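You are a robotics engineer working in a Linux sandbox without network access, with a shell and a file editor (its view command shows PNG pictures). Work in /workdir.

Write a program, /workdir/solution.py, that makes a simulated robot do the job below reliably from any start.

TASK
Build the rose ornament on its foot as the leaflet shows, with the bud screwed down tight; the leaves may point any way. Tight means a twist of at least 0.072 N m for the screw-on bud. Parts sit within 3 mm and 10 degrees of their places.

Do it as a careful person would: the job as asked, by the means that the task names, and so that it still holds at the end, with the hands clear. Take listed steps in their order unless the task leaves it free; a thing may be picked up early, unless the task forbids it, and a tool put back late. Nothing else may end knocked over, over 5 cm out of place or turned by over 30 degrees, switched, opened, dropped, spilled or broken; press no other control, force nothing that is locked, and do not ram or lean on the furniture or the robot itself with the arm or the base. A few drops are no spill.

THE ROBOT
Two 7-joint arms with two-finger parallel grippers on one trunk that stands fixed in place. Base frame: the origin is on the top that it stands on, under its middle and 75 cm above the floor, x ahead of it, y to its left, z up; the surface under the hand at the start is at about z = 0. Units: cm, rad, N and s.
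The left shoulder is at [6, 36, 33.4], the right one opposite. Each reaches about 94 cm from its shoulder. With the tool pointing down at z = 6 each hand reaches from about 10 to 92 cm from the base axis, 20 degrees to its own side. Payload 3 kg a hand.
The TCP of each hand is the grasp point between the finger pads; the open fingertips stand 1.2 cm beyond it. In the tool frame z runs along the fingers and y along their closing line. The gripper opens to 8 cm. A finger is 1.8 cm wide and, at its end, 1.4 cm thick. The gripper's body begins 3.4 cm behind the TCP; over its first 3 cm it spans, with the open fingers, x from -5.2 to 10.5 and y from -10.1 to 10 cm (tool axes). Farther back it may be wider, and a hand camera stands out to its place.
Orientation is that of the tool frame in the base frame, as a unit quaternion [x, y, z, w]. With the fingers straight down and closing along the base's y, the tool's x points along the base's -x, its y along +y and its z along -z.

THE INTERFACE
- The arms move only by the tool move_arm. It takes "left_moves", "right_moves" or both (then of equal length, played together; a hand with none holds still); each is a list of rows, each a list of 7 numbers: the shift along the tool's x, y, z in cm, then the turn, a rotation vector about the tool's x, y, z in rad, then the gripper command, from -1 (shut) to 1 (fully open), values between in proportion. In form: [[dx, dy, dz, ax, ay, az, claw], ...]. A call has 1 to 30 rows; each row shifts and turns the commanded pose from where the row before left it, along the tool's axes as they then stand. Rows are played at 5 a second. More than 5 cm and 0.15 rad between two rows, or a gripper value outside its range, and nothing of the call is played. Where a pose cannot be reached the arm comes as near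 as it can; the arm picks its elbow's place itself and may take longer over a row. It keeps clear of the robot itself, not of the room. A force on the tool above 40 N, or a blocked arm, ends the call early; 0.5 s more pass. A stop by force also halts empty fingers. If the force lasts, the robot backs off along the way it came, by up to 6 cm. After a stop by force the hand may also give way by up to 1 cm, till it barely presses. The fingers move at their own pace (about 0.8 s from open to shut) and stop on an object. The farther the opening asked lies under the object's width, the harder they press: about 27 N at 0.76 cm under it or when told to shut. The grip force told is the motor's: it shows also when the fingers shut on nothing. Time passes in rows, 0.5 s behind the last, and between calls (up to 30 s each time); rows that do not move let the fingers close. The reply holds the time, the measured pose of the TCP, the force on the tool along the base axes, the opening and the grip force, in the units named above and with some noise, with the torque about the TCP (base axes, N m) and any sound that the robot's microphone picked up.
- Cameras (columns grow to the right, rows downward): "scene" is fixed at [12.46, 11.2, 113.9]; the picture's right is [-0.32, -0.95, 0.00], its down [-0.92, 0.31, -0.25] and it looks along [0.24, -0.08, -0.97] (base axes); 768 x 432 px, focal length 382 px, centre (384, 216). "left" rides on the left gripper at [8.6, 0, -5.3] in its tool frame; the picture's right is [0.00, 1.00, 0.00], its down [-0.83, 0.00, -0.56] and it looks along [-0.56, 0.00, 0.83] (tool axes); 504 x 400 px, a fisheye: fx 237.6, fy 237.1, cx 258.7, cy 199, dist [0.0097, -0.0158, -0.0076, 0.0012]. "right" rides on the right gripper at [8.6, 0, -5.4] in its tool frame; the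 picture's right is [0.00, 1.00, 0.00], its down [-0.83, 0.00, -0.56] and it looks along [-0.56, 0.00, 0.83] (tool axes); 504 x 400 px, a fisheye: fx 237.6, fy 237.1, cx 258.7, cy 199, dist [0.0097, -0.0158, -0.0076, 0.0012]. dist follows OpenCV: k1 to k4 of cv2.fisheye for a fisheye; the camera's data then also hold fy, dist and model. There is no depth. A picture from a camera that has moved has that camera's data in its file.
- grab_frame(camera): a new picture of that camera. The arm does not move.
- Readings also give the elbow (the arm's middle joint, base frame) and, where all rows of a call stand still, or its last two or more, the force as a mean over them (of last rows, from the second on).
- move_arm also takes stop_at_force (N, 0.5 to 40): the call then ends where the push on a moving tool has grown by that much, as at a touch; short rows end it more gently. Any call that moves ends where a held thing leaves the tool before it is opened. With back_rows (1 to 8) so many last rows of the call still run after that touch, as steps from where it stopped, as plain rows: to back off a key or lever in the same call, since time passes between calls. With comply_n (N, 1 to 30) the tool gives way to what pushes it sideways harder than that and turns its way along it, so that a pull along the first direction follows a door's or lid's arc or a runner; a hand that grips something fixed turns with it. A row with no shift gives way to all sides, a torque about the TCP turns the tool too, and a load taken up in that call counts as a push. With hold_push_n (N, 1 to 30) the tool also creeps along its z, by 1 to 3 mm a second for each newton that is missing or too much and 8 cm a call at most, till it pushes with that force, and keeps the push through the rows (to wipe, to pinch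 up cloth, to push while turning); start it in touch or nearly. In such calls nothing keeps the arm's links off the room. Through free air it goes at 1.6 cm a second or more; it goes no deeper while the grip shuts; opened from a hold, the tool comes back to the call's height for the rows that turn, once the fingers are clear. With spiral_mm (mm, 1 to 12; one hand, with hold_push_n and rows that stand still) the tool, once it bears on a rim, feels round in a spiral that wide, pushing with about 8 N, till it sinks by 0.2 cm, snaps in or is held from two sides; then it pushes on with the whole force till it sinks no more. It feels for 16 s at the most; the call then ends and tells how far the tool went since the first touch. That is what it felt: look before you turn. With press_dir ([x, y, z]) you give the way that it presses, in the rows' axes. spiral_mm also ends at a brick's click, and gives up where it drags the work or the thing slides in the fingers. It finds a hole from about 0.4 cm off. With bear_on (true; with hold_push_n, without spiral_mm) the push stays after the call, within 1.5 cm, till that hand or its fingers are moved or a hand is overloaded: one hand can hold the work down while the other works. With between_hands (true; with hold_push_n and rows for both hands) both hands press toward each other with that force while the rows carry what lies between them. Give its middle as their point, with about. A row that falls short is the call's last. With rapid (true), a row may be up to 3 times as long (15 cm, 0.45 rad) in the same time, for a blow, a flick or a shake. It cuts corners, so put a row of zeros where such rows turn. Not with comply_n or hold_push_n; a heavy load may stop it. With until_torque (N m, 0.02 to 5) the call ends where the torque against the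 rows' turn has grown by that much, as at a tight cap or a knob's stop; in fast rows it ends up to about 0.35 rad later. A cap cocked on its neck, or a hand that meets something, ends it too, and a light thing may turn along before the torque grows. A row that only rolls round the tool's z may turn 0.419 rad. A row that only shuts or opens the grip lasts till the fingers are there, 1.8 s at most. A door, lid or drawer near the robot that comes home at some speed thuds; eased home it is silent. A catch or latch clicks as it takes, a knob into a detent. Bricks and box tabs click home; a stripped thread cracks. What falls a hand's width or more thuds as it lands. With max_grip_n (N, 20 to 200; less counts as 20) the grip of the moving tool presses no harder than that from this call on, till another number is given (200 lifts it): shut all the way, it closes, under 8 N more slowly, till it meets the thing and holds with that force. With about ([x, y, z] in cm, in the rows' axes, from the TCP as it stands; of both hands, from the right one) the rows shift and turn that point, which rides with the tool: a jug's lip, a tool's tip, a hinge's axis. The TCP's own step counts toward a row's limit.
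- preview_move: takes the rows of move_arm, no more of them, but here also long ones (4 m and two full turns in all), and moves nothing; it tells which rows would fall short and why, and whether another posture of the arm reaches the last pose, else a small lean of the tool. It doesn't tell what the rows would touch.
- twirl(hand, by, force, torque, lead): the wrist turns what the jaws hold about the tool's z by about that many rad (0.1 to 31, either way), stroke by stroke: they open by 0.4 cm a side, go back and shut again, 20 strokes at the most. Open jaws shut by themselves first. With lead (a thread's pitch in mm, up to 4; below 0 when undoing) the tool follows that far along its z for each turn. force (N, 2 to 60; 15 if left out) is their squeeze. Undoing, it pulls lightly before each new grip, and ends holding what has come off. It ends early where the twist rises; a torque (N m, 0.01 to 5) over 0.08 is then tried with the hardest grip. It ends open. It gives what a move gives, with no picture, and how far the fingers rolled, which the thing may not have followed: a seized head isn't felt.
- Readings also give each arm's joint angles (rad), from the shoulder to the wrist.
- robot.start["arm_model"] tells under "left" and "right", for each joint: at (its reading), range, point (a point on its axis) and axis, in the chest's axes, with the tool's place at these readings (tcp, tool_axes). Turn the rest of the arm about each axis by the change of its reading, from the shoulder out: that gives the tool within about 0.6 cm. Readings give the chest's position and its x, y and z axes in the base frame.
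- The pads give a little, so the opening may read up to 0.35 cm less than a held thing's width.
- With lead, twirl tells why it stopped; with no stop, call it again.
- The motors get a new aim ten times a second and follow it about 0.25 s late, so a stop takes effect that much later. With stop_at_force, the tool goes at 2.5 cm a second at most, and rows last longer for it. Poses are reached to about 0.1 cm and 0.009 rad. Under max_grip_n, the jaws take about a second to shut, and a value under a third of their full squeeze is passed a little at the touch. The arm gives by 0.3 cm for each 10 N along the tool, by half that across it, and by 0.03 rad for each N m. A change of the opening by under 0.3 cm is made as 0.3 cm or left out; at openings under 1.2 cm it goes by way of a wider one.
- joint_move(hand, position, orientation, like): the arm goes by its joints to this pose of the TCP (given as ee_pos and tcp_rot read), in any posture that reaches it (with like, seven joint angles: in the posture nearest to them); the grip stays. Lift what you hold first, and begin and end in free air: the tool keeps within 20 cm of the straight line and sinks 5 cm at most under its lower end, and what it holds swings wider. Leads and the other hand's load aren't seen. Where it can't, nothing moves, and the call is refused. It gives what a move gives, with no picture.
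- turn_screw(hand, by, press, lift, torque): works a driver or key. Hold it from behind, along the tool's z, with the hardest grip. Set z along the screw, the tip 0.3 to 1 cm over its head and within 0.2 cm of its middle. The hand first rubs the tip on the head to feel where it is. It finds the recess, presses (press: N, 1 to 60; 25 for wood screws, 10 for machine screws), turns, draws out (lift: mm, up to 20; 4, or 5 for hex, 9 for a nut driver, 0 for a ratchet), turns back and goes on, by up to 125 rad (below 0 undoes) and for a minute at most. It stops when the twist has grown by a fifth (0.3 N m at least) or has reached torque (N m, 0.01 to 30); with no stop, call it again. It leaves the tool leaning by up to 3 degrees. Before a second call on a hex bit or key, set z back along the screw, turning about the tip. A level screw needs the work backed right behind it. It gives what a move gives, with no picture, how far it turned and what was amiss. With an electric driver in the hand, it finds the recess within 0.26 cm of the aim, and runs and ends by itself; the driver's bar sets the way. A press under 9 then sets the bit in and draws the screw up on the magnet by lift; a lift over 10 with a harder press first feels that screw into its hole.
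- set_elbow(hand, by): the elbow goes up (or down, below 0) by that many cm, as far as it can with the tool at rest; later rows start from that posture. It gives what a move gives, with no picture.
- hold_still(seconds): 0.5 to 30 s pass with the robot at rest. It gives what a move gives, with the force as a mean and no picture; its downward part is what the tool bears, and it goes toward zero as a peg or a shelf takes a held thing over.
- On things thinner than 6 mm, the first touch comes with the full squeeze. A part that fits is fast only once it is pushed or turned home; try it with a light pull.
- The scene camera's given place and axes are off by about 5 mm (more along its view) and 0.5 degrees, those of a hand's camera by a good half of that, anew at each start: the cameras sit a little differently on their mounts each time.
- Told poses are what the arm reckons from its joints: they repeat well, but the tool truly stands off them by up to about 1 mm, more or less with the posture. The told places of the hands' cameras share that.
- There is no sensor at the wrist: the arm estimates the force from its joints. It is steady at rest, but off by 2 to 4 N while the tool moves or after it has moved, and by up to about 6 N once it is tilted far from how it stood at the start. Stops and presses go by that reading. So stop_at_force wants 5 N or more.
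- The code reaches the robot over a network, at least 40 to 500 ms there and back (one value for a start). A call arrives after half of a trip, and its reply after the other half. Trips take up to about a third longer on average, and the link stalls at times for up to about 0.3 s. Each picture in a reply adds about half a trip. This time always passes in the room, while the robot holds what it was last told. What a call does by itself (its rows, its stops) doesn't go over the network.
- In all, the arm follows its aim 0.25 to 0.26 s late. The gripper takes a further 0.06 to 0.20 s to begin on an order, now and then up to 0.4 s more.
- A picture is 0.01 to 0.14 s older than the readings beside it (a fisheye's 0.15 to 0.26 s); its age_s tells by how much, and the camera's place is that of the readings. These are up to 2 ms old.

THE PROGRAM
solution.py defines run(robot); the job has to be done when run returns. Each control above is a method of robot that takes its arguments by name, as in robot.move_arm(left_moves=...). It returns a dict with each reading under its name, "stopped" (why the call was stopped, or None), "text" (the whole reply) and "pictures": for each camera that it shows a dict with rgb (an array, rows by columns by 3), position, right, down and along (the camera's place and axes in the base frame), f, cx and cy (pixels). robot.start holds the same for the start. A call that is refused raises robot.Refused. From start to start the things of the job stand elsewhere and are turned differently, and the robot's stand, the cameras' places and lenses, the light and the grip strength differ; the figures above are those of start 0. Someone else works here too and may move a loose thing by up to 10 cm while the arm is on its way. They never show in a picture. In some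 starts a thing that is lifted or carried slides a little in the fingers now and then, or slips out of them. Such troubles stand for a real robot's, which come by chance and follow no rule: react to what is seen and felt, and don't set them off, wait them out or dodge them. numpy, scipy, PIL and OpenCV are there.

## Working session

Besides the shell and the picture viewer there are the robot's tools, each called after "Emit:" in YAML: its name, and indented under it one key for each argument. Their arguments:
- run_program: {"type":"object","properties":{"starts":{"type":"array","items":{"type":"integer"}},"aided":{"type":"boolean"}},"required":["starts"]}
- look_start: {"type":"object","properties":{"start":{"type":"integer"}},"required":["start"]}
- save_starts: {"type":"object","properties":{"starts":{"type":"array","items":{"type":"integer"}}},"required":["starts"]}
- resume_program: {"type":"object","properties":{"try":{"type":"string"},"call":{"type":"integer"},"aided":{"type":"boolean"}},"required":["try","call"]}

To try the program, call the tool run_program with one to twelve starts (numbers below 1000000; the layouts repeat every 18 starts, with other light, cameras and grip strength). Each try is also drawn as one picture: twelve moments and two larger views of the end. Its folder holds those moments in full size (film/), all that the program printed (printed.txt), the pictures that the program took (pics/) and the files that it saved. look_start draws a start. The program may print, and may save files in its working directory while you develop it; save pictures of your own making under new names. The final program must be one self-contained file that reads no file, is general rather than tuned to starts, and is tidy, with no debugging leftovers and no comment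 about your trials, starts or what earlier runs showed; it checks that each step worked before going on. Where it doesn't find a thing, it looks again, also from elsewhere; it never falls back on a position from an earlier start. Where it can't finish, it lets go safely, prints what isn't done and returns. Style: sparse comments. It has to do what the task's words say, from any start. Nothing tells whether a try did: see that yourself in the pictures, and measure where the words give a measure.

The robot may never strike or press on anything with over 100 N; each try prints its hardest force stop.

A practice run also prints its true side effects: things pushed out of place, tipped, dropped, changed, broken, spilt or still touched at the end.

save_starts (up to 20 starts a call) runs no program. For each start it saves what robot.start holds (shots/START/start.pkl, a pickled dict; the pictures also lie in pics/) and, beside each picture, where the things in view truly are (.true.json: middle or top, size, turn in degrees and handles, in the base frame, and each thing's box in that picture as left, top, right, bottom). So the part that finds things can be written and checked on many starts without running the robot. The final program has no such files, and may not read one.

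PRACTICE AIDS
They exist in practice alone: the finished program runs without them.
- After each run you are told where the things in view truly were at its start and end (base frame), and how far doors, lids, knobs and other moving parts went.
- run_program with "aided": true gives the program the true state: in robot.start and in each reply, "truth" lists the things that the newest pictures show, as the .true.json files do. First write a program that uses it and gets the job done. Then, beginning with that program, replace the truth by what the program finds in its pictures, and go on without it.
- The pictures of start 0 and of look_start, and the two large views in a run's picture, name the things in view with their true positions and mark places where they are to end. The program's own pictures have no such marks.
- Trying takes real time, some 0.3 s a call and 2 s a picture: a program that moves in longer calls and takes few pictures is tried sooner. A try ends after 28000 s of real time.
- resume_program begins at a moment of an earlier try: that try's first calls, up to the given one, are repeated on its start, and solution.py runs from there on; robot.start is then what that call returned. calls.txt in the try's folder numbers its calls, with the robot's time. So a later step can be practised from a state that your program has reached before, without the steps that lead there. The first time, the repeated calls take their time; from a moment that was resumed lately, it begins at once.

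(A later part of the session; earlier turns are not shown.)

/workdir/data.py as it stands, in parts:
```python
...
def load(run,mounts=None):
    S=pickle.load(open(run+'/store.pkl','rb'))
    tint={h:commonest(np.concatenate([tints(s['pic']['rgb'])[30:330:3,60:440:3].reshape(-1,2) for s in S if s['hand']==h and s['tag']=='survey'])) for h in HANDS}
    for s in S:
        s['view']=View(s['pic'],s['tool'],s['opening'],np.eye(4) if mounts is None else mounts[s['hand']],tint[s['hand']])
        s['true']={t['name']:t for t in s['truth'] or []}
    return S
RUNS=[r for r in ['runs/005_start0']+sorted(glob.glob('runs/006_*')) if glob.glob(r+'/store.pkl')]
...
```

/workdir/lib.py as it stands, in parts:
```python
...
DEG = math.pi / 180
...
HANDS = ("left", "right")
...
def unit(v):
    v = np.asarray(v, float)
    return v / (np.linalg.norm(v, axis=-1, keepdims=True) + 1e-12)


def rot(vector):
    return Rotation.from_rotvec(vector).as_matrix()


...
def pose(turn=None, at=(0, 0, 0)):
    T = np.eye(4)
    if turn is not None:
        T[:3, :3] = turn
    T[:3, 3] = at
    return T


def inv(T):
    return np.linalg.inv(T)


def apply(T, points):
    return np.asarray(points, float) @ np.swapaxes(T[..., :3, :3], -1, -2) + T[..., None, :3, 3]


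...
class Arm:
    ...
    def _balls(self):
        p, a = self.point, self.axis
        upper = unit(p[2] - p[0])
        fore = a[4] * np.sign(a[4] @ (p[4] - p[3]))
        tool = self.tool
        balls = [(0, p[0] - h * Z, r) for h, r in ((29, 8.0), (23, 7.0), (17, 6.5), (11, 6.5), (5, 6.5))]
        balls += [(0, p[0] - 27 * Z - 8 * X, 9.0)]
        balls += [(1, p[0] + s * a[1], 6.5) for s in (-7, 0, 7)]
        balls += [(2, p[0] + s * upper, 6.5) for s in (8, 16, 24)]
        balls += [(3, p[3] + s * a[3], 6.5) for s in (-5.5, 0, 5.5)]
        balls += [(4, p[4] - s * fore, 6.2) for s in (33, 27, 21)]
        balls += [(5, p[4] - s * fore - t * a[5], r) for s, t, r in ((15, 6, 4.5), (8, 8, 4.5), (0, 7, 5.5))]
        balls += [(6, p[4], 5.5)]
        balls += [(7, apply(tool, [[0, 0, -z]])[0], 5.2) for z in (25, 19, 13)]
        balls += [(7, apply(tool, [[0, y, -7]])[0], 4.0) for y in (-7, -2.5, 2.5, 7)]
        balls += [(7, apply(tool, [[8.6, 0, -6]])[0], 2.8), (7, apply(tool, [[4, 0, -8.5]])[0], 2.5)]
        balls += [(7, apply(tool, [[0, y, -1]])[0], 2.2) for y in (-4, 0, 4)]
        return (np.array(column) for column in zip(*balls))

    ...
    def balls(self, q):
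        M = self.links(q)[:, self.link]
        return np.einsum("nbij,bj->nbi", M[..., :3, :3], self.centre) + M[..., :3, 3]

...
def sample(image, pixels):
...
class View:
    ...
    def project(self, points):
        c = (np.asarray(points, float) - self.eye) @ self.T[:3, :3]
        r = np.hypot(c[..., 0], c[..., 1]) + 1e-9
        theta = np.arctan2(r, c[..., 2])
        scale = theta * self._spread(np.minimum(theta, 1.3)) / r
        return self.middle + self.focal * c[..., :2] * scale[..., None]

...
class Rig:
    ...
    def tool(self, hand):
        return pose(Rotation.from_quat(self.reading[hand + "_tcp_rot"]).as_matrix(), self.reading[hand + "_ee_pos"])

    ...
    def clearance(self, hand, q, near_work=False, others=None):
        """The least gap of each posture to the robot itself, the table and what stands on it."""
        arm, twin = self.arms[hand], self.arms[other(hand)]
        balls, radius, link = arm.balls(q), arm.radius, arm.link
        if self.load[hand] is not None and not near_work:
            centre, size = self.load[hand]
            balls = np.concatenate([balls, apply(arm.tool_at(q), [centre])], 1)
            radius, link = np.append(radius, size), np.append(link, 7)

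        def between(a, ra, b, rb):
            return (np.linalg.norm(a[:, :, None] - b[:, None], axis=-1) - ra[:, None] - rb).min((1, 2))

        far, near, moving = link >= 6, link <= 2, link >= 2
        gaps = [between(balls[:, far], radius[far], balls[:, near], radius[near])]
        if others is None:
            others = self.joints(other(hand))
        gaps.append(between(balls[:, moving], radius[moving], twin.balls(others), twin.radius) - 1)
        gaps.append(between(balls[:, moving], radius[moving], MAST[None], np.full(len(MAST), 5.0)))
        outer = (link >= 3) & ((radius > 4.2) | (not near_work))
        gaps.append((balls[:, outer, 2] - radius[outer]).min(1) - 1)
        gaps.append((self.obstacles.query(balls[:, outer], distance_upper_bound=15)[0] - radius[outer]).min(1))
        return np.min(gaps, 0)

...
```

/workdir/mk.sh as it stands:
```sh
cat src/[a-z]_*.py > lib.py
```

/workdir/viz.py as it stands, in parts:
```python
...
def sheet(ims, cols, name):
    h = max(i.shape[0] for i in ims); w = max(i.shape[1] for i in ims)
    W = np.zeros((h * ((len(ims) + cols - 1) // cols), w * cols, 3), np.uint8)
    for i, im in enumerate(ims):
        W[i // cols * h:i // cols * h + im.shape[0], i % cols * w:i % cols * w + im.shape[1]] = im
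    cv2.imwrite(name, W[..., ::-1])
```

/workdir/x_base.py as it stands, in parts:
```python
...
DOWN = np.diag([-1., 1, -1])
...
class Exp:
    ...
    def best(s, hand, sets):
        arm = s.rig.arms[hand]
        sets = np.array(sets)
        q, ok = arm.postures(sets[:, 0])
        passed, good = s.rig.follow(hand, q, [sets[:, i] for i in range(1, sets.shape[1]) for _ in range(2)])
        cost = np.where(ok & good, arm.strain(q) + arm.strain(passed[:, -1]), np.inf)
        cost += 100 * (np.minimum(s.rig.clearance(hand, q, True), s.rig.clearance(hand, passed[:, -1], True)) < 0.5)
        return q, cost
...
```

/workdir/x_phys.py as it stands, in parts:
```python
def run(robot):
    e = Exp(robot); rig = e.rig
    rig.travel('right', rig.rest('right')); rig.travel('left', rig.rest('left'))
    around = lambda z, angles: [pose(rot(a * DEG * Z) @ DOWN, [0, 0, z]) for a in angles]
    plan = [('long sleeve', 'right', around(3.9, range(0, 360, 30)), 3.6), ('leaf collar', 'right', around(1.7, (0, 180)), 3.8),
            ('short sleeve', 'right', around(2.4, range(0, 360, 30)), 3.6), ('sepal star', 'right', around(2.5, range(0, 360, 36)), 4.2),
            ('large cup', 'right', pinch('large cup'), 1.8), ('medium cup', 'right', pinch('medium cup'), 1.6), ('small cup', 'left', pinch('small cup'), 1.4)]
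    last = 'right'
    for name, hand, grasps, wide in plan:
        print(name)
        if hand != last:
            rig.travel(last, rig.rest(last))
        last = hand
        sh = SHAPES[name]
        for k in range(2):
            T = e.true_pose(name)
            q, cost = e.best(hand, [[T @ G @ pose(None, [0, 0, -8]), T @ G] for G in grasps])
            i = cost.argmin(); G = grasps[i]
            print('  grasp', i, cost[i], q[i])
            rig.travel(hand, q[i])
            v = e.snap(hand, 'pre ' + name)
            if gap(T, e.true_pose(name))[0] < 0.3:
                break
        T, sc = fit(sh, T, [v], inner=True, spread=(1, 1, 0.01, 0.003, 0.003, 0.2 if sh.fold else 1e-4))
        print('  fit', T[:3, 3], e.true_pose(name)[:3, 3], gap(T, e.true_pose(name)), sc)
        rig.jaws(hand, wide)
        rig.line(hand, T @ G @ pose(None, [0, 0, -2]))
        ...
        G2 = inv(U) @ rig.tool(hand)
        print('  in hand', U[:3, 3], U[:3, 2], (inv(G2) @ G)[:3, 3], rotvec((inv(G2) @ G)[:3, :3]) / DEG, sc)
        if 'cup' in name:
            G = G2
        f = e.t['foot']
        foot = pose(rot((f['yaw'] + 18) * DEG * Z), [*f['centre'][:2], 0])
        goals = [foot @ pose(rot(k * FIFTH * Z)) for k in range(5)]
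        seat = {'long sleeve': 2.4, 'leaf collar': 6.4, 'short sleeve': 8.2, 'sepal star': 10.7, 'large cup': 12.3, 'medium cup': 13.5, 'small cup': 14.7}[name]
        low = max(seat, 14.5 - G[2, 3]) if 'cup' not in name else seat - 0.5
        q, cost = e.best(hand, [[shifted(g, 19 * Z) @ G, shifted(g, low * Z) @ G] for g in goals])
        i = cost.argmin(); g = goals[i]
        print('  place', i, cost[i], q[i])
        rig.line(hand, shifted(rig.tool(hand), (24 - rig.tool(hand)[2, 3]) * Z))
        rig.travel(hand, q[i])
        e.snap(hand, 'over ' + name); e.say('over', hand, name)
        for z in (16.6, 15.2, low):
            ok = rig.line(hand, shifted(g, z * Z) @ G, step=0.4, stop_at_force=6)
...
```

View /workdir/m0.png

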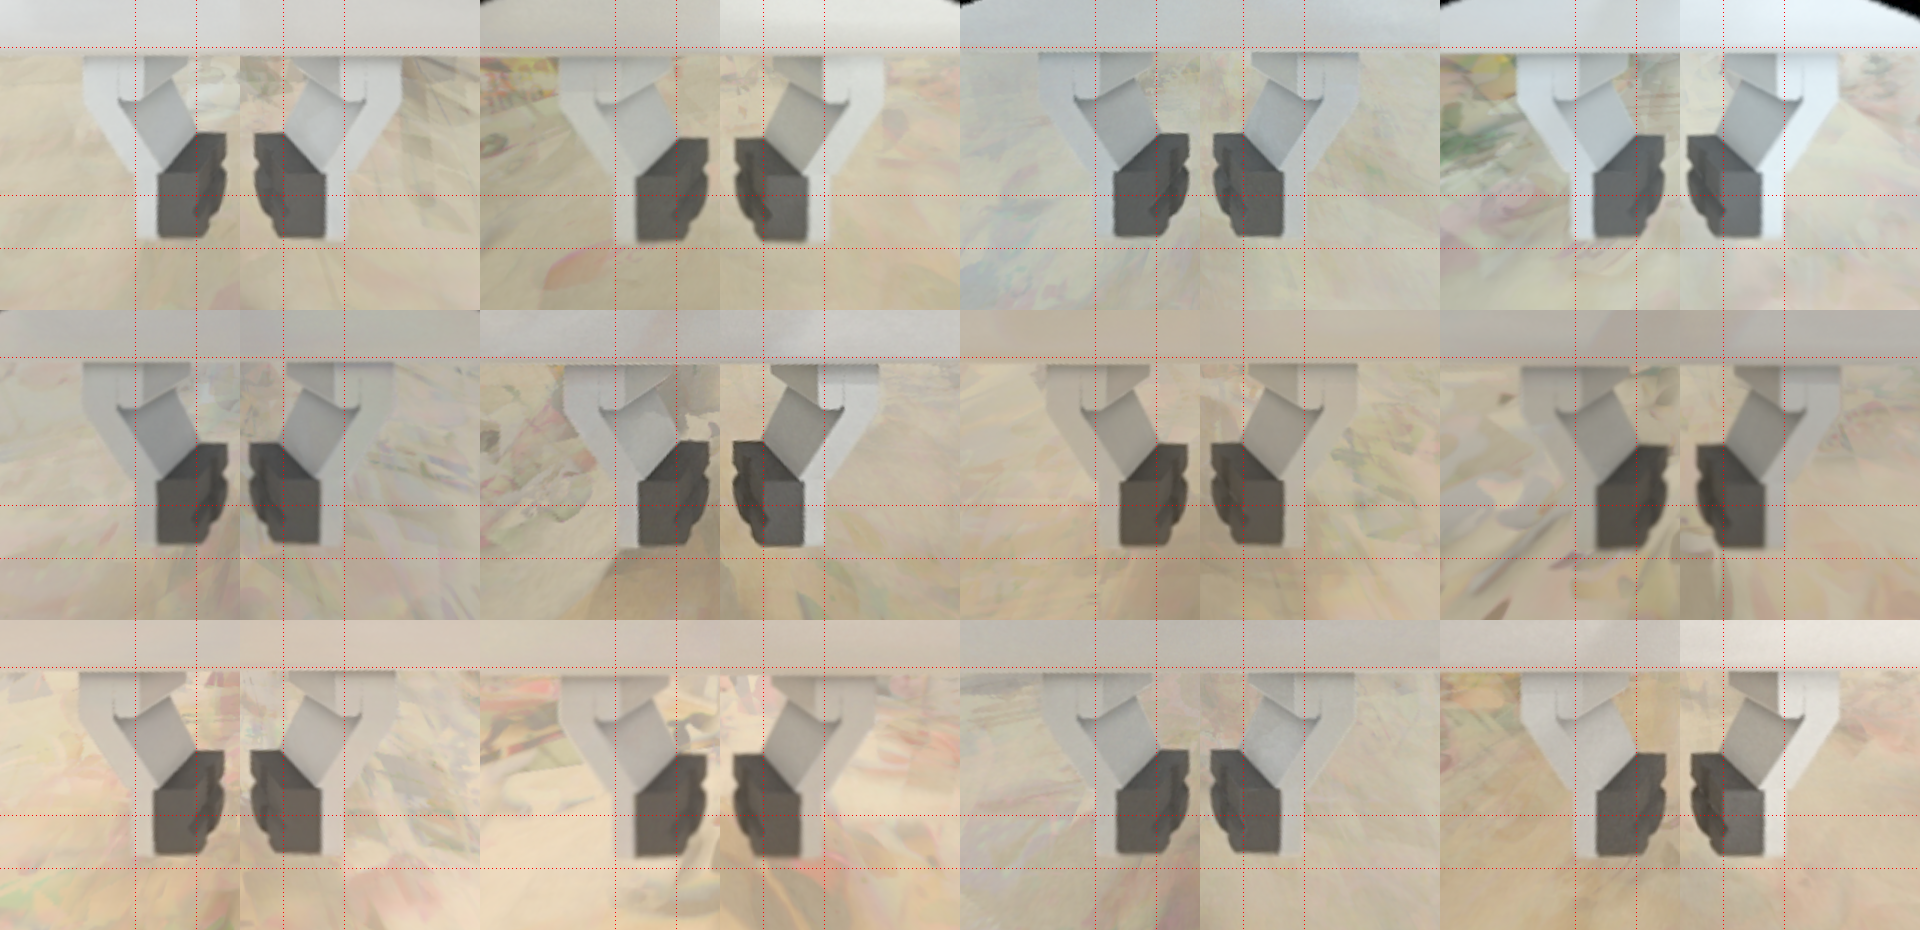

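```bash
cd /workdir && cat > t_fing.py <<'E'
from data import *
INST,P,MOUNT,OFF=pickle.load(open('ba1.pkl','rb'))
def mountT(m): return pose(rot(m[3:]),m[:3])
def pad_marks(opening,p):
    half,thick,back,front,far=p
    s=np.linspace(0.15,0.85,8)[:,None]
    y0,y1=opening/2,opening/2+thick
    c=np.array([[half,y0,front],[half,y1,front],[half,y1,back],[-far,y1,back],[-far,y0,back]])
    a=np.concatenate([u+s*(v-u) for u,v in zip(c,c[1:])]); d=np.repeat(unit(np.diff(c,axis=0)),8,0)
    return np.concatenate([a,a*[1,-1,1]]),np.concatenate([d,d*[-1,1,-1]])
def calibrate(views,p,raw=False):
    v=views[0]; v.T=v.told
    grey=np.log(np.mean([u.smooth.sum(-1) for u in views],0)+30)
    a,d=pad_marks(v.opening,p); a=apply(v.tool,a); d=d@v.tool[:3,:3].T
    px=v.project(a); n=unit((v.project(a+0.01*d)-px)[:,::-1]*[1,-1])
    mid=v.project(a.reshape(2,-1,3).mean(1)).repeat(32,0)
    if ((px-mid)*n).sum()<0: n=-n
    g=np.stack(np.meshgrid(*[np.arange(-6,7)]*3),-1).reshape(-1,3)
    best=np.zeros(3)
    for step,r in ((0.2,3),(0.06,1.5),(0.015,0.8)):
        tries=best+step*g
        px=v.project(a-tries[:,None]@v.T[:3,:3].T)
        sc=np.minimum(sample(grey,px+r*n)-sample(grey,px-r*n),0.6).mean(1)
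        w=np.exp((sc-sc.max())/0.01); best=w@tries/w.sum()
    return best,sc.max()
D=[]
for r in RUNS:
    S=load(r)
    for h in HANDS: D.append(([s['view'] for s in S if s['hand']==h and s['tag']=='survey'],MOUNT[r][h]))
from scipy.optimize import minimize
def ev(p,show=False):
    E=[];Sc=[]
    for vs,m in D:
        b,sc=calibrate(vs,p); 
        q=np.array([0,-1.5,11.]); E.append((q-b)-apply(inv(mountT(m)),[q])[0]); Sc.append(sc)
    E=np.array(E)*10
    print(np.round(p,3),'mean',E.mean(0).round(2),'std',E.std(0).round(2),'max',np.abs(E).max(0).round(2),'sc',np.mean(Sc).round(3),np.min(Sc).round(3))
    return E
for p in ([.88,.9,-.5,.95,.88],[.88,.9,-.5,1.0,.88],[.88,.9,-.45,.95,.88],[.88,.9,-.55,.95,.88],[.88,.95,-.5,.95,.88],[.88,.9,-.5,.95,.95],[.88,.9,-.5,.95,.8],[.95,.9,-.5,.95,.88]): ev(p)
E
time python3 t_fing.py
```

```text
[ 0.88  0.9  -0.5   0.95  0.88] mean [ 0.17 -0.02  0.02] std [0.52 0.5  0.44] max [1.01 1.02 0.97] sc 0.534 0.448
[ 0.88  0.9  -0.5   1.    0.88] mean [0.17 0.16 0.06] std [0.52 0.5  0.42] max [1.   1.02 0.98] sc 0.508 0.431
[ 0.88  0.9  -0.45  0.95  0.88] mean [ 0.16  0.07 -0.47] std [0.52 0.5  0.43] max [0.99 0.96 1.26] sc 0.524 0.443
[ 0.88  0.9  -0.55  0.95  0.88] mean [ 0.17 -0.12  0.48] std [0.52 0.5  0.43] max [1.01 1.18 1.4 ] sc 0.509 0.431
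[ 0.88  0.95 -0.5   0.95  0.88] mean [0.16 0.32 0.83] std [0.52 0.5  0.46] max [1.01 1.18 1.82] sc 0.528 0.444
[ 0.88  0.9  -0.5   0.95  0.95] mean [ 0.16 -0.11  0.11] std [0.53 0.51 0.42] max [1.01 1.16 1.01] sc 0.538 0.456
[ 0.88  0.9  -0.5   0.95  0.8 ] mean [ 0.18  0.11 -0.14] std [0.53 0.5  0.44] max [1.05 0.98 0.86] sc 0.494 0.419
[ 0.95  0.9  -0.5   0.95  0.88] mean [0.16 0.46 0.5 ] std [0.53 0.51 0.42] max [1.01 1.33 1.4 ] sc 0.538 0.456
real	0m8.810s
user	0m8.956s
sys	0m0.528s
```

```bash
cd /workdir && python3 - <<'E'
s=open('src/d_rig.py').read()
s=s.replace("gaps.append(between(balls[:, moving], radius[moving], twin.balls(others), twin.radius) - 1)","""margin = np.where(twin.link == 0, -2.5, 0) + (2.0 if near_work else 4.2)
        gaps.append(between(balls[:, moving], radius[moving], twin.balls(others), twin.radius + margin))""")
open('src/d_rig.py','w').write(s)
s=open('src/b_kin.py').read()
s=s.replace("((29, 8.0), (23, 7.0), (17, 6.5), (11, 6.5), (5, 6.5))","((29, 10.5), (23, 9.5), (17, 9.0), (11, 9.0), (5, 9.0))").replace("8 * X, 9.0)","8 * X, 11.5)")
open('src/b_kin.py','w').write(s)
s=open('x_phys.py').read()
s=s.replace("around = lambda z, angles: [pose(rot(a * DEG * Z) @ DOWN, [0, 0, z]) for a in angles]","around = lambda z, angles, tilt=0: [pose(rot(a * DEG * Z) @ DOWN @ rot(tilt * DEG * Y), [0, 0, z]) for a in angles]")
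s=s.replace("('long sleeve', 'right', around(3.9, range(0, 360, 30)), 3.6)","('long sleeve', 'left', around(3.3, range(0, 360, 30), 40), 3.6)")
s=s.replace("('sepal star', 'right', around(2.5,","('sepal star', 'right', around(2.1,")
s=s.replace("('large cup', 'right'","('large cup', 'left'")
s=s.replace("low = max(seat, 14.5 - G[2, 3]) if 'cup' not in name else seat - 0.5","low = max(seat, 13.0 - G[2, 3]) if 'cup' not in name else seat - 0.5")
s=s.replace("            print('  grasp', i, cost[i], q[i])","            print('  grasp', i, cost[i], q[i], (T @ G)[:3, 0])")
open('x_phys.py','w').write(s)
s=open('x_base.py').read()
s=s.replace("s.rig.clearance(hand, q, True), s.rig","s.rig.clearance(hand, q) - 0.5, s.rig")
open('x_base.py','w').write(s)
E
sh mk.sh; cat lib.py x_base.py x_phys.py > solution.py; python3 -c "
from solution import *
print((DOWN@rot(40*DEG*Y))[:,0])"
```

```text
[-0.77  0.    0.64]
```

Emit:
run_program:
  starts: [0]
  aided: true

```text
start 0: the program ran to its end; ended at 309 s after 259 calls; force stops 0; side effects: rose medium is still touched; picture: runs/009_start0/film.png
truly, at the start (base frame, cm): ornament foot middle [21.7, -1.9, 8.7], turned 71.0 degrees; long stem sleeve middle [20.0, 24.7, 2.9], turned -90.0 degrees; leaf collar middle [35.8, -14.5, 1.9], turned 8.0 degrees; short stem sleeve middle [31.1, -22.7, 2.2], turned -177.0 degrees; sepal star middle [22.1, 13.6, 1.7], turned -12.0 degrees; large petal cup middle [35.8, 38.7, 3.2], turned -127.0 degrees; medium petal cup middle [35.7, -36.6, 3.1], turned -112.0 degrees; small petal cup middle [33.4, 17.1, 2.9], turned -123.0 degrees; screw-on bud middle [21.5, -15.1, 2.5], turned 1.0 degrees; glue nozzle middle [48.0, -34.5, 16.9], turned to 120.0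 degrees (shut 0.0, open 120.0); glue bottle collar middle [48.0, -34.5, 15.0], turned -128.0 degrees; bird house ornament middle [50.9, -60.7, 13.8], turned -144.0 degrees; glue bottle middle [48.0, -34.5, 7.8], turned -128.0 degrees; oval sign middle [50.0, -59.5, 9.1], turned -144.0 degrees; orange middle [64.7, -52.6, 10.6], turned -41.0 degrees; orange middle [67.4, -59.1, 16.4], turned -90.0 degrees
truly, at the end (base frame, cm): ornament foot middle [21.7, -1.9, 8.7], turned 71.0 degrees; leaf collar middle [21.7, -1.8, 7.8], turned -57.0 degrees; large petal cup middle [21.6, -2.1, 14.9], turned 142.0 degrees; medium petal cup middle [23.7, -5.2, 25.4], turned -73.0 degrees; small petal cup middle [23.8, -4.8, 26.5], turned -144.0 degrees; screw-on bud middle [21.5, -15.1, 2.5], turned 1.0 degrees; narrow three-petal cone middle [42.9, 1.4, 2.7], its own corners [[40.3, 4.3, 0.2], [41.7, -2.4, 0.2], [45.4, -1.4, 0.2], [46.0, 4.1, 0.1]], 67% lying open; wide three-petal cone middle [43.3, 9.6, 1.8], its own corners [[39.6, 12.8, 1.6], [40.7, 5.5, 0.9], [42.5, 5.6, 3.0], [45.8, 10.3, 0.3]], 50% lying open; parts board middle [26.8, -27.7, 0.5], turned -93.0 degrees; wide two-petal cone middle [49.6, -3.6, 1.1], its own corners [[46.6, -2.8, 2.3], [48.6, -6.3, 0.1], [49.7, -7.0, 1.5], [51.4, -2.1, 0.4]], 47% lying open; glue nozzle middle [48.0, -34.5, 16.9], turned to 120.0 degrees (shut 0.0, open 120.0); glue bottle collar middle [48.0, -34.5, 15.0], turned -128.0 degrees; one-petal cone middle [54.1, -10.0, 0.6], its own corners [[52.4, -8.9, 1.3], [52.3, -11.1, 1.1], [55.7, -10.3, 0.2], [55.7, -9.9, 0.2]], 84% lying open; paper bud middle [52.0, -16.9, 0.4], its own corners [[50.4, -15.8, 0.5], [50.2, -17.2, 0.5], [53.5, -17.5, 0.2], [53.6, -17.1, 0.2]], 100%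 lying open; narrow two-petal cone middle [57.2, -6.8, 0.7], its own corners [[54.7, -7.4, 1.5], [54.6, -7.5, 0.9], [57.1, -9.5, 1.1], [58.5, -5.5, 0.4]], 100% lying open; parts board middle [26.1, 28.6, 0.5], turned -90.0 degrees
truly, parts that move: glue nozzle turns from 0 (shut) to 120 (open) degrees: 120 at the start, 120 to 120 on the way, 120 at the end; thirty second key slides from 0 (shut) to 2 (open) mm: -0 at the start, -0 to -0 on the way, -0 at the end; sixty second key slides from 0 (shut) to 2 (open) mm: -0 at the start, -0 to -0 on the way, -0 at the end
```

```bash
cd /workdir && cat runs/009*/log.txt | cut -c1-230
```

```text
long sleeve
  grasp 2 0.21224084221096948 [0.61 0.01 0.   2.78 0.06 1.05 0.03] [-0.66  0.38  0.64]
  fit [20.02 24.68  0.9 ] [20.  24.7  0.9] (np.float64(0.029878112899276398), np.float64(0.00015543839041551278)) 0.8025960207257438
  at [20.07 24.72  4.24] F [4.0, -0.3, -2.9] M [0.23, 0.23, -0.02] w 3.6 0.1 None [[20.0, 24.7, 2.9], -90.0, 0, [0.9, 4.9]] t 16.0 None
  shut [20.04 24.74  4.25] F [3.8, -0.4, -2.6] M [0.21, 0.23, -0.01] w 2.23 17.5 None [[20.1, 24.7, 2.9], -91.0, 0, [0.9, 4.9]] t 18.7 None
  held [20.1  24.72 14.26] F [0.9, -1.3, -5.0] M [0.23, 0.16, -0.26] w 2.23 17.5 None [[20.1, 24.7, 12.9], -91.0, 0, [10.9, 14.9]] t 21.4 None
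  in hand [20.12 24.75 11.02] [-0. -0.  1.] [ 0.04  0.03 -0.04] [-0.08 -0.05 -0.07] 0.9229320644611554
  place 2 5.885881068306111e-06 [1.18 0.17 0.   2.13 0.   1.54 0.01]
  over [21.72 -1.86 22.31] F [2.3, -1.2, -0.7] M [0.37, 0.05, 0.07] w 2.23 17.9 None [[21.7, -1.9, 20.9], -127.0, 0, [18.9, 23.0]] t 28.6 None
  down raw 16.6 [21.71 -1.83 19.93] F [1.6, 0.3, -1.6] M [0.15, 0.0, 0.18] w 2.23 17.8 None [None, None, None, None] t 30.8 None
  down 16.6 [21.72 -1.84 19.94] F [1.7, 0.2, -1.8] M [0.18, -0.02, 0.19] w 2.23 18.1 None [[21.7, -1.9, 18.6], -128.0, 0, [16.6, 20.6]] t 31.9 None
  down raw 15.2 [21.66 -1.92 18.45] F [1.7, 0.0, -1.5] M [0.28, 0.0, 0.18] w 2.23 18.0 None [None, None, None, None] t 33.5 None
  down 15.2 [21.69 -1.9  18.47] F [2.0, -0.2, -1.5] M [0.25, 0.0, 0.19] w 2.23 17.5 None [[21.7, -1.9, 17.1], -128.0, 0, [15.1, 19.1]] t 34.6 None
  down raw 9.7 [21.63 -1.91 13.01] F [2.4, -0.7, 0.5] M [0.15, -0.15, 0.21] w 2.23 17.8 None [None, None, None, None] t 38.2 None
  down 9.7 [21.63 -1.92 13.03] F [2.4, -0.7, 0.5] M [0.16, -0.14, 0.21] w 2.23 18.0 None [[21.7, -1.9, 11.7], -128.0, 0, [9.6, 13.7]] t 39.3 None
.99
right_gripper_force: 0.1
right_joint angles: [-0.098, -0.75, -0.002, 2.201, -0.002, 1.45, -0.175]
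right_elbow: [-9.41, -34.5, 62.21]
left joints allow a turn about the tool's z of: [4.538, -2.094]
chest position: [0.01, 0.02, 33.39]
chest axes: [[1.0, 0.0, 0.0], [0.0, 1.0, 0.0], [0.0, 0.0, 1.0]]
  open [21.63 -1.92 13.03] F [2.4, -0.8, 0.6] M [0.17, -0.14, 0.2] w 3.35 0.1 None [[21.7, -2.0, 4.8], -126.0, 0, [2.8, 6.8]] t 41.6 None
  done [22.42 -3.74 22.34] F [1.3, -1.9, -3.5] M [0.45, -0.09, -0.13] w 3.35 0.0 None [[21.7, -2.0, 4.8], -126.0, 0, [2.8, 6.8]] t 45.1 None
  foot [22.42 -3.74 22.34] F [1.3, -1.9, -3.5] M [0.45, -0.09, -0.13] w 3.35 0.0 None [[21.7, -1.9, 8.7], 71.0, 0, [0.0, 17.5]] t 45.1 None
leaf collar
  grasp 1 4.337995718898898e-09 [ 0.62 -0.01 -0.    2.83 -0.    0.32 -2.66] [0.99 0.14 0.  ]
  fit [ 35.7  -14.57   0.9 ] [ 35.8 -14.5   0.9] (np.float64(0.12020694683503048), np.float64(0.007177810169876526)) 0.848371415644778
  at [ 35.65 -14.6    2.65] F [0.8, 0.5, 0.9] M [0.01, -0.24, 0.12] w 3.82 0.0 None [[35.8, -14.5, 1.9], 8.0, 0, [0.9, 2.9]] t 61.9 None
  shut [ 35.65 -14.6    2.64] F [0.9, 0.5, 0.9] M [0.04, -0.22, 0.12] w 2.45 16.3 None [[35.8, -14.5, 1.9], 8.0, 0, [0.9, 2.9]] t 65.1 None
  held [ 35.66 -14.52  12.58] F [0.6, 1.7, -0.5] M [-0.3, -0.13, 0.01] w 2.45 16.5 None [[35.8, -14.5, 11.8], 8.0, 0, [10.8, 12.8]] t 68.0 None
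  in hand [ 35.79 -14.55  10.9 ] [-0.    0.01  1.  ] [ 0.12  0.04 -0.02] [-0.22  0.1  -0.04] 0.8520828686873774
  place 3 2.5539263600412234e-10 [ 1.14 -0.31 -0.    2.77  0.    0.68 -1.04]
  over [21.73 -1.92 20.69] F [1.3, -0.2, 0.1] M [0.04, -0.15, 0.05] w 2.45 16.4 None [[21.8, -2.0, 19.9], -55.0, 0, [18.9, 20.9]] t 73.8 None
  down raw 16.6 [21.65 -1.88 18.28] F [0.0, 1.7, 0.5] M [-0.28, -0.09, 0.14] w 2.45 16.2 None [None, None, None, None] t 75.8 None
  down 16.6 [21.65 -1.88 18.29] F [0.0, 1.8, 0.6] M [-0.27, -0.08, 0.15] w 2.45 16.5 None [[21.7, -2.0, 17.5], -55.0, 0, [16.5, 18.5]] t 76.9 None
  down raw 15.2 [21.72 -1.79 16.93] F [-1.0, 1.8, 0.6] M [-0.11, 0.14, 0.21] w 2.45 15.7 None [None, None, None, None] t 78.6 None
  down 15.2 [21.74 -1.81 16.93] F [-1.0, 1.8, 0.6] M [-0.12, 0.12, 0.22] w 2.45 16.5 None [[21.8, -2.0, 16.2], -55.0, 0, [15.1, 17.2]] t 79.7 None
  down raw 11.3 [21.66 -1.86 14.04] F [-0.4, 5.4, 0.5] M [-0.07, -0.07, 0.02] w 2.45 16.1 stopped in row 9 (right hand): the force on the tool changed by as much as was asked; the commanded pose now lies on the row's line, as far 
  down 11.3 [21.66 -1.87 14.03] F [-0.5, 5.2, 0.2] M [-0.07, -0.09, 0.03] w 2.45 16.4 None [[21.7, -2.0, 13.3], -55.0, 0, [12.3, 14.3]] t 83.5 None
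 3.56
right_gripper_force: 0.0
right_joint angles: [1.096, -0.115, 0.044, 2.805, 0.014, 0.456, -1.047]
right_elbow: [7.8, -31.78, 65.7]
right joints allow a turn about the tool's z of: [3.142, -2.618]
chest position: [0.01, 0.02, 33.39]
chest axes: [[1.0, 0.0, 0.0], [0.0, 1.0, 0.0], [0.0, 0.0, 1.0]]
  open [21.72 -2.   14.03] F [-0.4, 2.4, 0.2] M [-0.24, -0.13, 0.0] w 3.56 0.1 None [[21.6, -1.9, 7.8], -57.0, 0, [6.8, 8.8]] t 85.8 None
  done [21.71 -2.04 24.09] F [1.1, 1.3, -0.7] M [-0.08, 0.04, -0.14] w 3.56 0.1 None [[21.6, -1.9, 7.8], -57.0, 0, [6.8, 8.8]] t 88.5 None
  foot [21.71 -2.04 24.09] F [1.1, 1.3, -0.7] M [-0.08, 0.04, -0.14] w 3.56 0.1 None [[21.7, -1.9, 8.7], 70.0, 0, [0.0, 17.5]] t 88.5 None
short sleeve
  grasp 0 inf [ 0.49 -0.27 -0.    3.02 -0.    0.32 -2.71] [1.   0.05 0.  ]
  fit [ 31.01 -22.71   0.9 ] [ 31.1 -22.7   0.9] (np.float64(0.09013907740978197), np.float64(5.167745317950903e-05)) 0.637833722278589
  at [ 30.98 -22.7    3.33] F [0.6, 0.6, 0.1] M [-0.05, -0.06, 0.06] w 3.64 0.1 None [[31.1, -22.7, 2.2], -177.0, 0, [0.9, 3.4]] t 102.1 None
  shut [ 30.98 -22.7    3.32] F [0.6, 0.6, 0.1] M [-0.04, -0.07, 0.05] w 2.16 16.0 None [[31.1, -22.7, 2.2], -177.0, 0, [0.9, 3.4]] t 105.4 None
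  held [ 30.99 -22.64   6.44] F [0.5, 1.1, -0.2] M [-0.17, -0.35, 0.04] w 2.16 16.2 None [[31.1, -22.7, 5.3], -177.0, 1, [4.0, 6.5]] t 108.0 None
  in hand [ 31.11 -22.68   4.1 ] [-0.02 -0.    1.  ] [ 0.06  0.04 -0.06] [0.04 1.08 0.02] 0.8705198518159216
  place 2 3.397171385923263e-10 [ 1.14 -0.33 -0.    2.77  0.    0.71 -2.91]
  over [21.72 -1.9  21.4 ] F [0.7, -0.2, -0.2] M [-0.12, -0.3, 0.25] w 2.16 16.1 None [[21.8, -1.8, 20.3], -128.0, 1, [19.0, 21.5]] t 116.2 None
  down raw 16.6 [21.69 -1.92 19.01] F [0.1, 0.5, 0.2] M [-0.2, -0.38, 0.07] w 2.16 16.7 None [None, None, None, None] t 118.5 None
  down 16.6 [21.69 -1.93 19.  ] F [0.0, 0.5, 0.4] M [-0.19, -0.39, 0.08] w 2.16 16.1 None [[21.8, -1.8, 17.9], -128.0, 1, [16.6, 19.1]] t 119.6 None
  down raw 15.2 [21.68 -1.93 17.63] F [-1.0, -1.2, 0.8] M [-0.11, -0.14, 0.02] w 2.16 15.9 None [None, None, None, None] t 121.2 None
  down 15.2 [21.68 -1.93 17.62] F [-0.5, -0.9, 0.5] M [-0.14, -0.14, 0.01] w 2.16 15.8 None [[21.7, -1.8, 16.5], -128.0, 0, [15.2, 17.8]] t 122.3 None
  down raw 10.6 [21.68 -1.89 14.01] F [-0.3, -1.6, 1.3] M [-0.31, -0.18, 0.08] w 2.16 16.2 stopped in row 11 (right hand): the force on the tool changed by as much as was asked; the commanded pose now lies on the row's line, as fa
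  down 10.6 [21.68 -1.89 14.01] F [-0.1, -1.5, 0.5] M [-0.3, -0.19, 0.08] w 2.16 16.2 None [[21.7, -1.8, 12.9], -128.0, 0, [11.6, 14.2]] t 126.5 None
.28
right_gripper_force: 0.1
right_joint angles: [1.126, -0.112, 0.014, 2.801, -0.007, 0.457, -2.902]
right_elbow: [7.91, -31.69, 65.7]
right joints allow a turn about the tool's z of: [5.061, -0.698]
chest position: [0.01, 0.02, 33.39]
chest axes: [[1.0, 0.0, 0.0], [0.0, 1.0, 0.0], [0.0, 0.0, 1.0]]
  open [21.75 -1.9  14.05] F [-0.2, 0.5, 0.1] M [-0.29, -0.21, -0.03] w 3.28 0.1 None [[21.6, -1.9, 9.9], -131.0, 0, [8.6, 11.1]] t 128.8 None
  done [21.74 -1.89 24.05] F [0.9, 1.8, -1.5] M [-0.17, -0.23, -0.03] w 3.28 0.1 None [[21.6, -1.9, 9.9], -131.0, 0, [8.6, 11.1]] t 131.6 None
  foot [21.74 -1.89 24.05] F [0.9, 1.8, -1.5] M [-0.17, -0.23, -0.03] w 3.28 0.1 None [[21.7, -1.9, 8.7], 70.0, 0, [0.0, 17.5]] t 131.6 None
sepal star
  grasp 0 4.1584329578962725e-09 [ 1.26  0.31 -0.    2.31  0.    0.52  1.15] [-0.99 -0.1   0.  ]
  fit [22.17 13.95  0.9 ] [22.18 13.97  0.9 ] (np.float64(0.01995056018606689), np.float64(0.009480953457735504)) 0.794692579508499
  at [22.16 13.92  3.44] F [1.6, 0.3, 0.3] M [-0.08, -0.18, 0.15] w 4.18 0.0 None [[22.1, 13.6, 1.7], -12.0, 0, [0.9, 2.5]] t 147.5 None
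  shut [22.16 13.93  3.46] F [1.5, -0.4, 0.5] M [-0.03, -0.18, 0.19] w 2.88 18.1 None [[22.1, 13.6, 1.7], -11.0, 0, [0.9, 2.5]] t 150.2 None
  held [22.16 13.9  13.38] F [0.3, 1.0, -0.3] M [-0.09, -0.18, -0.1] w 2.88 17.7 None [[22.1, 13.5, 11.6], -11.0, 0, [10.8, 12.4]] t 152.9 None
  in hand [22.24 13.96 10.82] [ 0.01 -0.    1.  ] [-0.1   0.05  0.46] [-0.08  0.34 -0.02] 0.9009960946223997
  place 2 2.9625878287474407e-10 [ 1.14 -0.32 -0.    2.77  0.    0.7  -2.91]
  over [21.69 -1.88 21.07] F [0.8, 1.3, -0.3] M [-0.37, -0.06, -0.09] w 2.88 18.4 None [[21.4, -1.7, 19.3], -146.0, 0, [18.5, 20.1]] t 162.8 None
  down raw 16.6 [21.68 -1.86 18.71] F [0.7, 0.6, -0.4] M [-0.25, -0.03, 0.16] w 2.88 18.2 None [None, None, None, None] t 164.8 None
  down 16.6 [21.69 -1.85 18.74] F [0.7, 0.5, -0.5] M [-0.25, -0.03, 0.14] w 2.88 17.8 None [[21.4, -1.6, 17.0], -146.0, 0, [16.1, 17.8]] t 165.9 None
  down raw 15.2 [21.75 -1.85 17.41] F [1.8, 3.2, 0.9] M [-0.15, -0.17, 0.07] w 2.88 18.0 None [None, None, None, None] t 167.6 None
  down 15.2 [21.75 -1.86 17.4 ] F [1.8, 3.3, 0.9] M [-0.18, -0.17, 0.07] w 2.88 17.9 None [[21.5, -1.6, 15.6], -146.0, 1, [14.7, 16.4]] t 168.7 None
  down raw 10.9 [21.73 -1.9  14.07] F [2.5, 3.6, 0.6] M [-0.14, -0.2, 0.04] w 2.88 18.0 stopped in row 11 (right hand): the force on the tool changed by as much as was asked; the commanded pose now lies on the row's line, as far a
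  down 10.9 [21.73 -1.9  14.06] F [2.5, 3.5, 0.4] M [-0.14, -0.21, 0.03] w 2.88 18.0 None [[21.4, -1.7, 12.3], -146.0, 0, [11.5, 13.1]] t 172.8 None
89
right_gripper_force: 0.1
right_joint angles: [1.152, -0.117, -0.016, 2.806, -0.01, 0.459, -2.904]
right_elbow: [8.02, -31.89, 65.68]
right joints allow a turn about the tool's z of: [5.061, -0.698]
chest position: [0.01, 0.02, 33.39]
chest axes: [[1.0, 0.0, 0.0], [0.0, 1.0, 0.0], [0.0, 0.0, 1.0]]
  open [21.69 -2.1  14.06] F [1.1, 1.0, -0.4] M [-0.2, -0.11, 0.06] w 3.89 0.2 None [[21.5, -1.6, 11.9], -146.0, 0, [11.1, 12.7]] t 175.2 None
  done [21.68 -2.07 24.04] F [0.4, 0.8, -0.5] M [-0.06, -0.37, -0.08] w 3.89 0.1 None [[21.5, -1.6, 11.9], -146.0, 0, [11.1, 12.7]] t 178.1 None
  foot [21.68 -2.07 24.04] F [0.4, 0.8, -0.5] M [-0.06, -0.37, -0.08] w 3.89 0.1 None [[21.7, -1.9, 8.7], 70.0, 0, [0.0, 17.5]] t 178.1 None
large cup
  grasp 4 0.014099916030739939 [-0.27  0.15  0.    2.47  0.18  0.98 -1.37] [-0.57  0.82  0.  ]
  fit [35.63 38.89  0.9 ] [35.8 38.7  0.9] (np.float64(0.256131971818687), np.float64(0.0021788367627302587)) 0.8366513245374071
  at [40.14 42.01  4.69] F [1.7, -0.5, -1.7] M [-0.02, 0.39, 0.01] w 1.76 0.1 None [[35.8, 38.7, 3.2], -127.0, 0, [0.9, 5.5]] t 194.2 None
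  shut [40.15 42.    4.76] F [0.1, -2.7, 1.1] M [-0.04, 0.36, -0.05] w 0.58 15.8 None [[35.9, 38.7, 3.2], -126.0, 1, [0.8, 5.5]] t 197.5 None
  held [40.05 42.03 14.65] F [1.5, -1.2, -2.8] M [-0.01, 0.15, -0.21] w 0.54 15.9 None [[35.9, 38.8, 12.9], -126.0, 2, [10.4, 15.5]] t 200.2 None
  in hand [35.72 38.93 10.65] [-0.02 -0.03  1.  ] [-0.02  0.05 -0.02] [-2.09  0.21 -0.65] 0.7234313726471525
  place 1 0.0018049152084908594 [ 1.12  0.18  0.    2.08  0.08  1.39 -1.47]
  over [24.78 -6.38 22.8 ] F [2.4, -1.4, -2.0] M [0.21, -0.02, -0.01] w 0.54 15.6 None [[21.6, -2.1, 21.2], 142.0, 0, [18.9, 23.6]] t 206.9 None
  down raw 16.6 [24.73 -6.46 20.38] F [2.1, -1.8, -0.8] M [0.19, -0.11, 0.16] w 0.54 15.7 None [None, None, None, None] t 208.9 None
  down 16.6 [24.73 -6.46 20.4 ] F [2.2, -1.9, -0.7] M [0.21, -0.11, 0.16] w 0.54 16.3 None [[21.6, -2.1, 18.8], 142.0, 1, [16.4, 21.1]] t 210.0 None
  down raw 15.2 [24.76 -6.37 18.99] F [2.7, -1.1, -1.8] M [0.19, -0.01, 0.23] w 0.54 16.4 None [None, None, None, None] t 211.6 None
  down 15.2 [24.75 -6.37 19.  ] F [2.7, -1.1, -1.9] M [0.19, -0.03, 0.21] w 0.54 16.0 None [[21.6, -2.1, 17.4], 142.0, 1, [15.0, 19.8]] t 212.7 None
  down raw 11.8 [24.8  -6.47 16.46] F [1.9, -1.2, -0.3] M [0.25, 0.01, 0.0] w 0.58 16.4 stopped in row 9 (left hand): the force on the tool changed by as much as was asked; the commanded pose now lies on the row's line, as far alo
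  down 11.8 [24.8  -6.46 16.46] F [2.2, -1.7, -0.2] M [0.26, 0.0, -0.01] w 0.54 16.4 None [[21.6, -2.1, 15.0], 142.0, 1, [12.6, 17.3]] t 216.4 None
99
right_gripper_force: 0.0
right_joint angles: [-0.096, -0.749, -0.002, 2.199, -0.003, 1.45, -2.899]
right_elbow: [-9.42, -34.5, 62.18]
left joints allow a turn about the tool's z of: [2.269, -3.665]
chest position: [0.01, 0.02, 33.39]
chest axes: [[1.0, 0.0, 0.0], [0.0, 1.0, 0.0], [0.0, 0.0, 1.0]]
  open [24.8  -6.46 16.46] F [2.3, -1.8, -0.4] M [0.23, -0.01, -0.01] w 1.55 0.1 None [[21.6, -2.1, 14.9], 142.0, 0, [12.7, 17.2]] t 218.8 None
  done [25.64 -7.61 26.03] F [0.8, -2.0, -3.1] M [0.51, -0.16, -0.1] w 1.55 0.1 None [[21.6, -2.1, 14.9], 142.0, 0, [12.7, 17.2]] t 221.5 None
  foot [25.64 -7.61 26.03] F [0.8, -2.0, -3.1] M [0.51, -0.16, -0.1] w 1.55 0.1 None [[21.7, -1.9, 8.7], 70.0, 0, [0.0, 17.5]] t 221.5 None
medium cup
  grasp 4 0.4791917721808621 [ 0.27 -0.17  0.    2.91 -0.58  0.6   0.85] [-1.    0.07  0.  ]
  fit [ 35.87 -36.68   0.9 ] [ 35.7 -36.6   0.9] (np.float64(0.18449343020364617), np.float64(0.004171592707135436)) 0.8546142678660988
  at [ 36.14 -32.67   4.57] F [-0.2, -0.8, -1.1] M [-0.08, -0.48, 0.11] w 1.62 0.1 None [[35.7, -36.6, 3.1], -112.0, 0, [0.9, 5.3]] t 242.6 None
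  shut [ 36.12 -32.7    4.65] F [0.6, -0.4, 3.2] M [-0.25, -0.45, -0.06] w 0.54 15.2 None [[35.8, -36.6, 3.1], -110.0, 2, [0.8, 5.5]] t 245.7 None
  held [ 36.14 -32.69  14.51] F [0.6, 0.4, -1.7] M [-0.19, -0.36, -0.05] w 0.54 15.1 None [[35.8, -36.6, 12.9], -110.0, 3, [10.3, 15.4]] t 248.4 None
  in hand [ 35.89 -36.49  10.67] [ 0.02 -0.05  1.  ] [ 0.05  0.07 -0.02] [-2.35  0.5  -2.21] 0.8446826295817029
  place 3 0.03520307961716353 [ 1.33 -0.16  0.    2.51 -0.32  1.06  0.97]
  over [19.5   1.38 22.65] F [0.4, -0.6, -1.0] M [0.09, -0.25, -0.08] w 0.54 15.1 None [[21.5, -2.0, 21.2], -74.0, 0, [18.9, 23.4]] t 254.5 None
  down raw 16.6 [19.53  1.51 20.21] F [-0.2, -1.4, -0.7] M [0.14, -0.35, 0.08] w 0.54 15.0 None [None, None, None, None] t 256.5 None
  down 16.6 [19.54  1.52 20.24] F [-0.2, -1.4, -0.7] M [0.13, -0.33, 0.08] w 0.54 14.8 None [[21.6, -1.9, 18.8], -74.0, 1, [16.5, 21.0]] t 257.6 None
  down raw 15.2 [19.5   1.4  18.92] F [-0.2, -0.6, -0.5] M [-0.07, -0.23, 0.16] w 0.54 15.0 None [None, None, None, None] t 259.2 None
  down 15.2 [19.5   1.4  18.93] F [0.0, -0.5, -0.5] M [-0.1, -0.25, 0.16] w 0.54 15.2 None [[21.5, -2.0, 17.4], -74.0, 1, [15.2, 19.7]] t 260.3 None
  down raw 13.0 [19.53  1.43 17.62] F [-1.0, -0.1, 1.7] M [0.02, -0.49, -0.02] w 0.54 14.8 stopped in row 5 (right hand): the force on the tool changed by as much as was asked; the commanded pose now lies on the row's line, as far
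  down 13.0 [19.53  1.43 17.62] F [-1.1, -0.3, 2.4] M [-0.01, -0.52, -0.02] w 0.54 15.2 None [[21.6, -1.9, 16.2], -74.0, 0, [14.0, 18.4]] t 263.5 None
1.3
right_gripper_force: 0.0
right_joint angles: [1.253, -0.051, 0.065, 2.552, -0.347, 0.916, 1.014]
right_elbow: [7.49, -29.61, 65.39]
right joints allow a turn about the tool's z of: [1.047, -4.538]
chest position: [0.01, 0.02, 33.39]
chest axes: [[1.0, 0.0, 0.0], [0.0, 1.0, 0.0], [0.0, 0.0, 1.0]]
  open [19.56  1.4  17.66] F [1.2, -2.7, 0.6] M [0.06, -0.46, 0.08] w 1.3 0.0 None [[21.5, -1.8, 16.2], -74.0, 4, [13.7, 18.8]] t 266.5 None
  done [18.82  2.31 27.42] F [-0.4, -2.0, -0.4] M [0.33, -0.32, -0.04] w 1.33 0.1 None [[21.6, -2.0, 16.1], -73.0, 0, [13.8, 18.3]] t 269.3 None
  foot [18.82  2.31 27.42] F [-0.4, -2.0, -0.4] M [0.33, -0.32, -0.04] w 1.33 0.1 None [[21.7, -1.9, 8.7], 71.0, 0, [0.0, 17.5]] t 269.3 None
small cup
  grasp 2 2.9605983820839776e-05 [ 0.6  -0.   -0.    2.69  0.01  0.63 -1.55] [0.54 0.84 0.  ]
  fit [33.25 17.06  0.9 ] [33.4 17.1  0.9] (np.float64(0.15999678042895496), np.float64(0.0053650522207626325)) 0.8205459558855047
  at [35.53 15.53  4.28] F [1.4, -0.3, -0.8] M [0.07, 0.11, 0.06] w 1.33 0.1 None [[33.4, 17.1, 2.9], -123.0, 0, [0.9, 5.0]] t 285.9 None
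  shut [35.49 15.53  4.3 ] F [1.3, -0.6, 1.2] M [0.19, 0.22, -0.03] w 0.54 16.0 None [[33.4, 16.9, 3.0], -120.0, 0, [0.9, 5.0]] t 288.9 None
  held [35.42 15.61 14.22] F [0.9, -0.4, -2.7] M [0.12, 0.01, -0.15] w 0.54 15.7 None [[33.3, 17.0, 12.8], -120.0, 1, [10.7, 14.9]] t 291.7 None
  in hand [33.17 16.96 10.78] [-0.02 -0.01  1.  ] [-0.01  0.1   0.06] [-0.77  0.43 -2.73] 0.8401599897592471
  place 2 0.0008923290586651644 [ 1.15 -0.08 -0.    2.43  0.05  0.97 -1.46]
  over [23.19 -4.12 22.38] F [0.6, 1.3, -1.7] M [-0.03, -0.1, 0.09] w 0.54 15.3 None [[21.8, -2.0, 21.0], -145.0, 1, [18.9, 23.1]] t 296.2 None
  down raw 16.6 [23.29 -4.06 20.  ] F [-0.1, -1.0, 1.0] M [0.06, -0.14, 0.21] w 0.54 14.9 None [None, None, None, None] t 298.4 None
  down 16.6 [23.28 -4.05 20.02] F [0.0, -1.0, 1.0] M [0.06, -0.15, 0.21] w 0.54 15.2 None [[21.9, -1.9, 18.6], -145.0, 1, [16.6, 20.7]] t 299.5 None
  down raw 15.2 [23.26 -4.1  19.1 ] F [1.5, -1.2, -0.6] M [0.16, -0.09, 0.09] w 0.54 16.3 stopped in row 4 (left hand): the force on the tool changed by as much as was asked; the commanded pose now lies on the row's line, as far a
  down 15.2 [23.26 -4.1  19.11] F [1.6, -1.2, -0.9] M [0.16, -0.1, 0.09] w 0.54 15.9 None [[21.9, -2.0, 17.7], -145.0, 0, [15.7, 19.8]] t 302.5 None
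: 7.99
right_gripper_force: 0.0
right_joint angles: [-0.108, -0.75, 0.005, 2.199, 0.005, 1.452, 0.927]
right_elbow: [-9.4, -34.31, 62.2]
left joints allow a turn about the tool's z of: [2.094, -3.491]
chest position: [0.01, 0.02, 33.39]
chest axes: [[1.0, 0.0, 0.0], [0.0, 1.0, 0.0], [0.0, 0.0, 1.0]]
  open [23.3  -4.03 19.13] F [0.4, -0.7, 0.1] M [0.06, -0.11, 0.06] w 1.15 0.0 None [[21.8, -1.9, 17.1], -145.0, 1, [15.0, 19.2]] t 304.8 None
  done [23.6  -4.47 29.01] F [1.2, -2.6, -2.5] M [0.34, 0.02, 0.0] w 1.15 0.1 None [[22.1, -2.3, 27.0], -145.0, 1, [25.0, 29.1]] t 307.6 None
  foot [23.6  -4.47 29.01] F [1.2, -2.6, -2.5] M [0.34, 0.02, 0.0] w 1.15 0.1 None [[21.7, -1.9, 8.7], 71.0, 0, [0.0, 17.5]] t 307.6 None
```

```bash
cd /workdir && awk '$2>220 && $2<232' runs/009*/calls.txt; cat > t_show.py <<'E'
import sys,pickle,cv2,numpy as np
from viz import sheet
S=pickle.load(open(sys.argv[1]+'/store.pkl','rb'))
ims=[]
for i,s in enumerate(S):
    if any(s['tag']==t or (t.endswith('*') and s['tag'].startswith(t[:-1])) or t==str(i) for t in sys.argv[3:]):
        im=s['pic']['rgb'][::-1,::-1].copy()[:, 20:484]; cv2.putText(im,'%d %s'%(i,s['tag']),(3,390),0,0.6,(255,255,0),2); ims.append(im)
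sheet(ims,int(sys.argv[2]),'m0.png')
E
python3 t_show.py runs/009_start0 4 "held long sleeve" "held leaf collar" "held sepal star" "over sepal star" "pre large cup" "over large cup" "over medium cup" "done medium cup" "over small cup" "open small cup" "done large cup" "done short sleeve"
```

```text
183 220.4 s move_arm
184 221.5 s hold_still
185 221.6 s grab_frame
186 223.1 s move_arm
187 225.1 s joint_move
188 226.8 s joint_move
189 230.1 s joint_move
```

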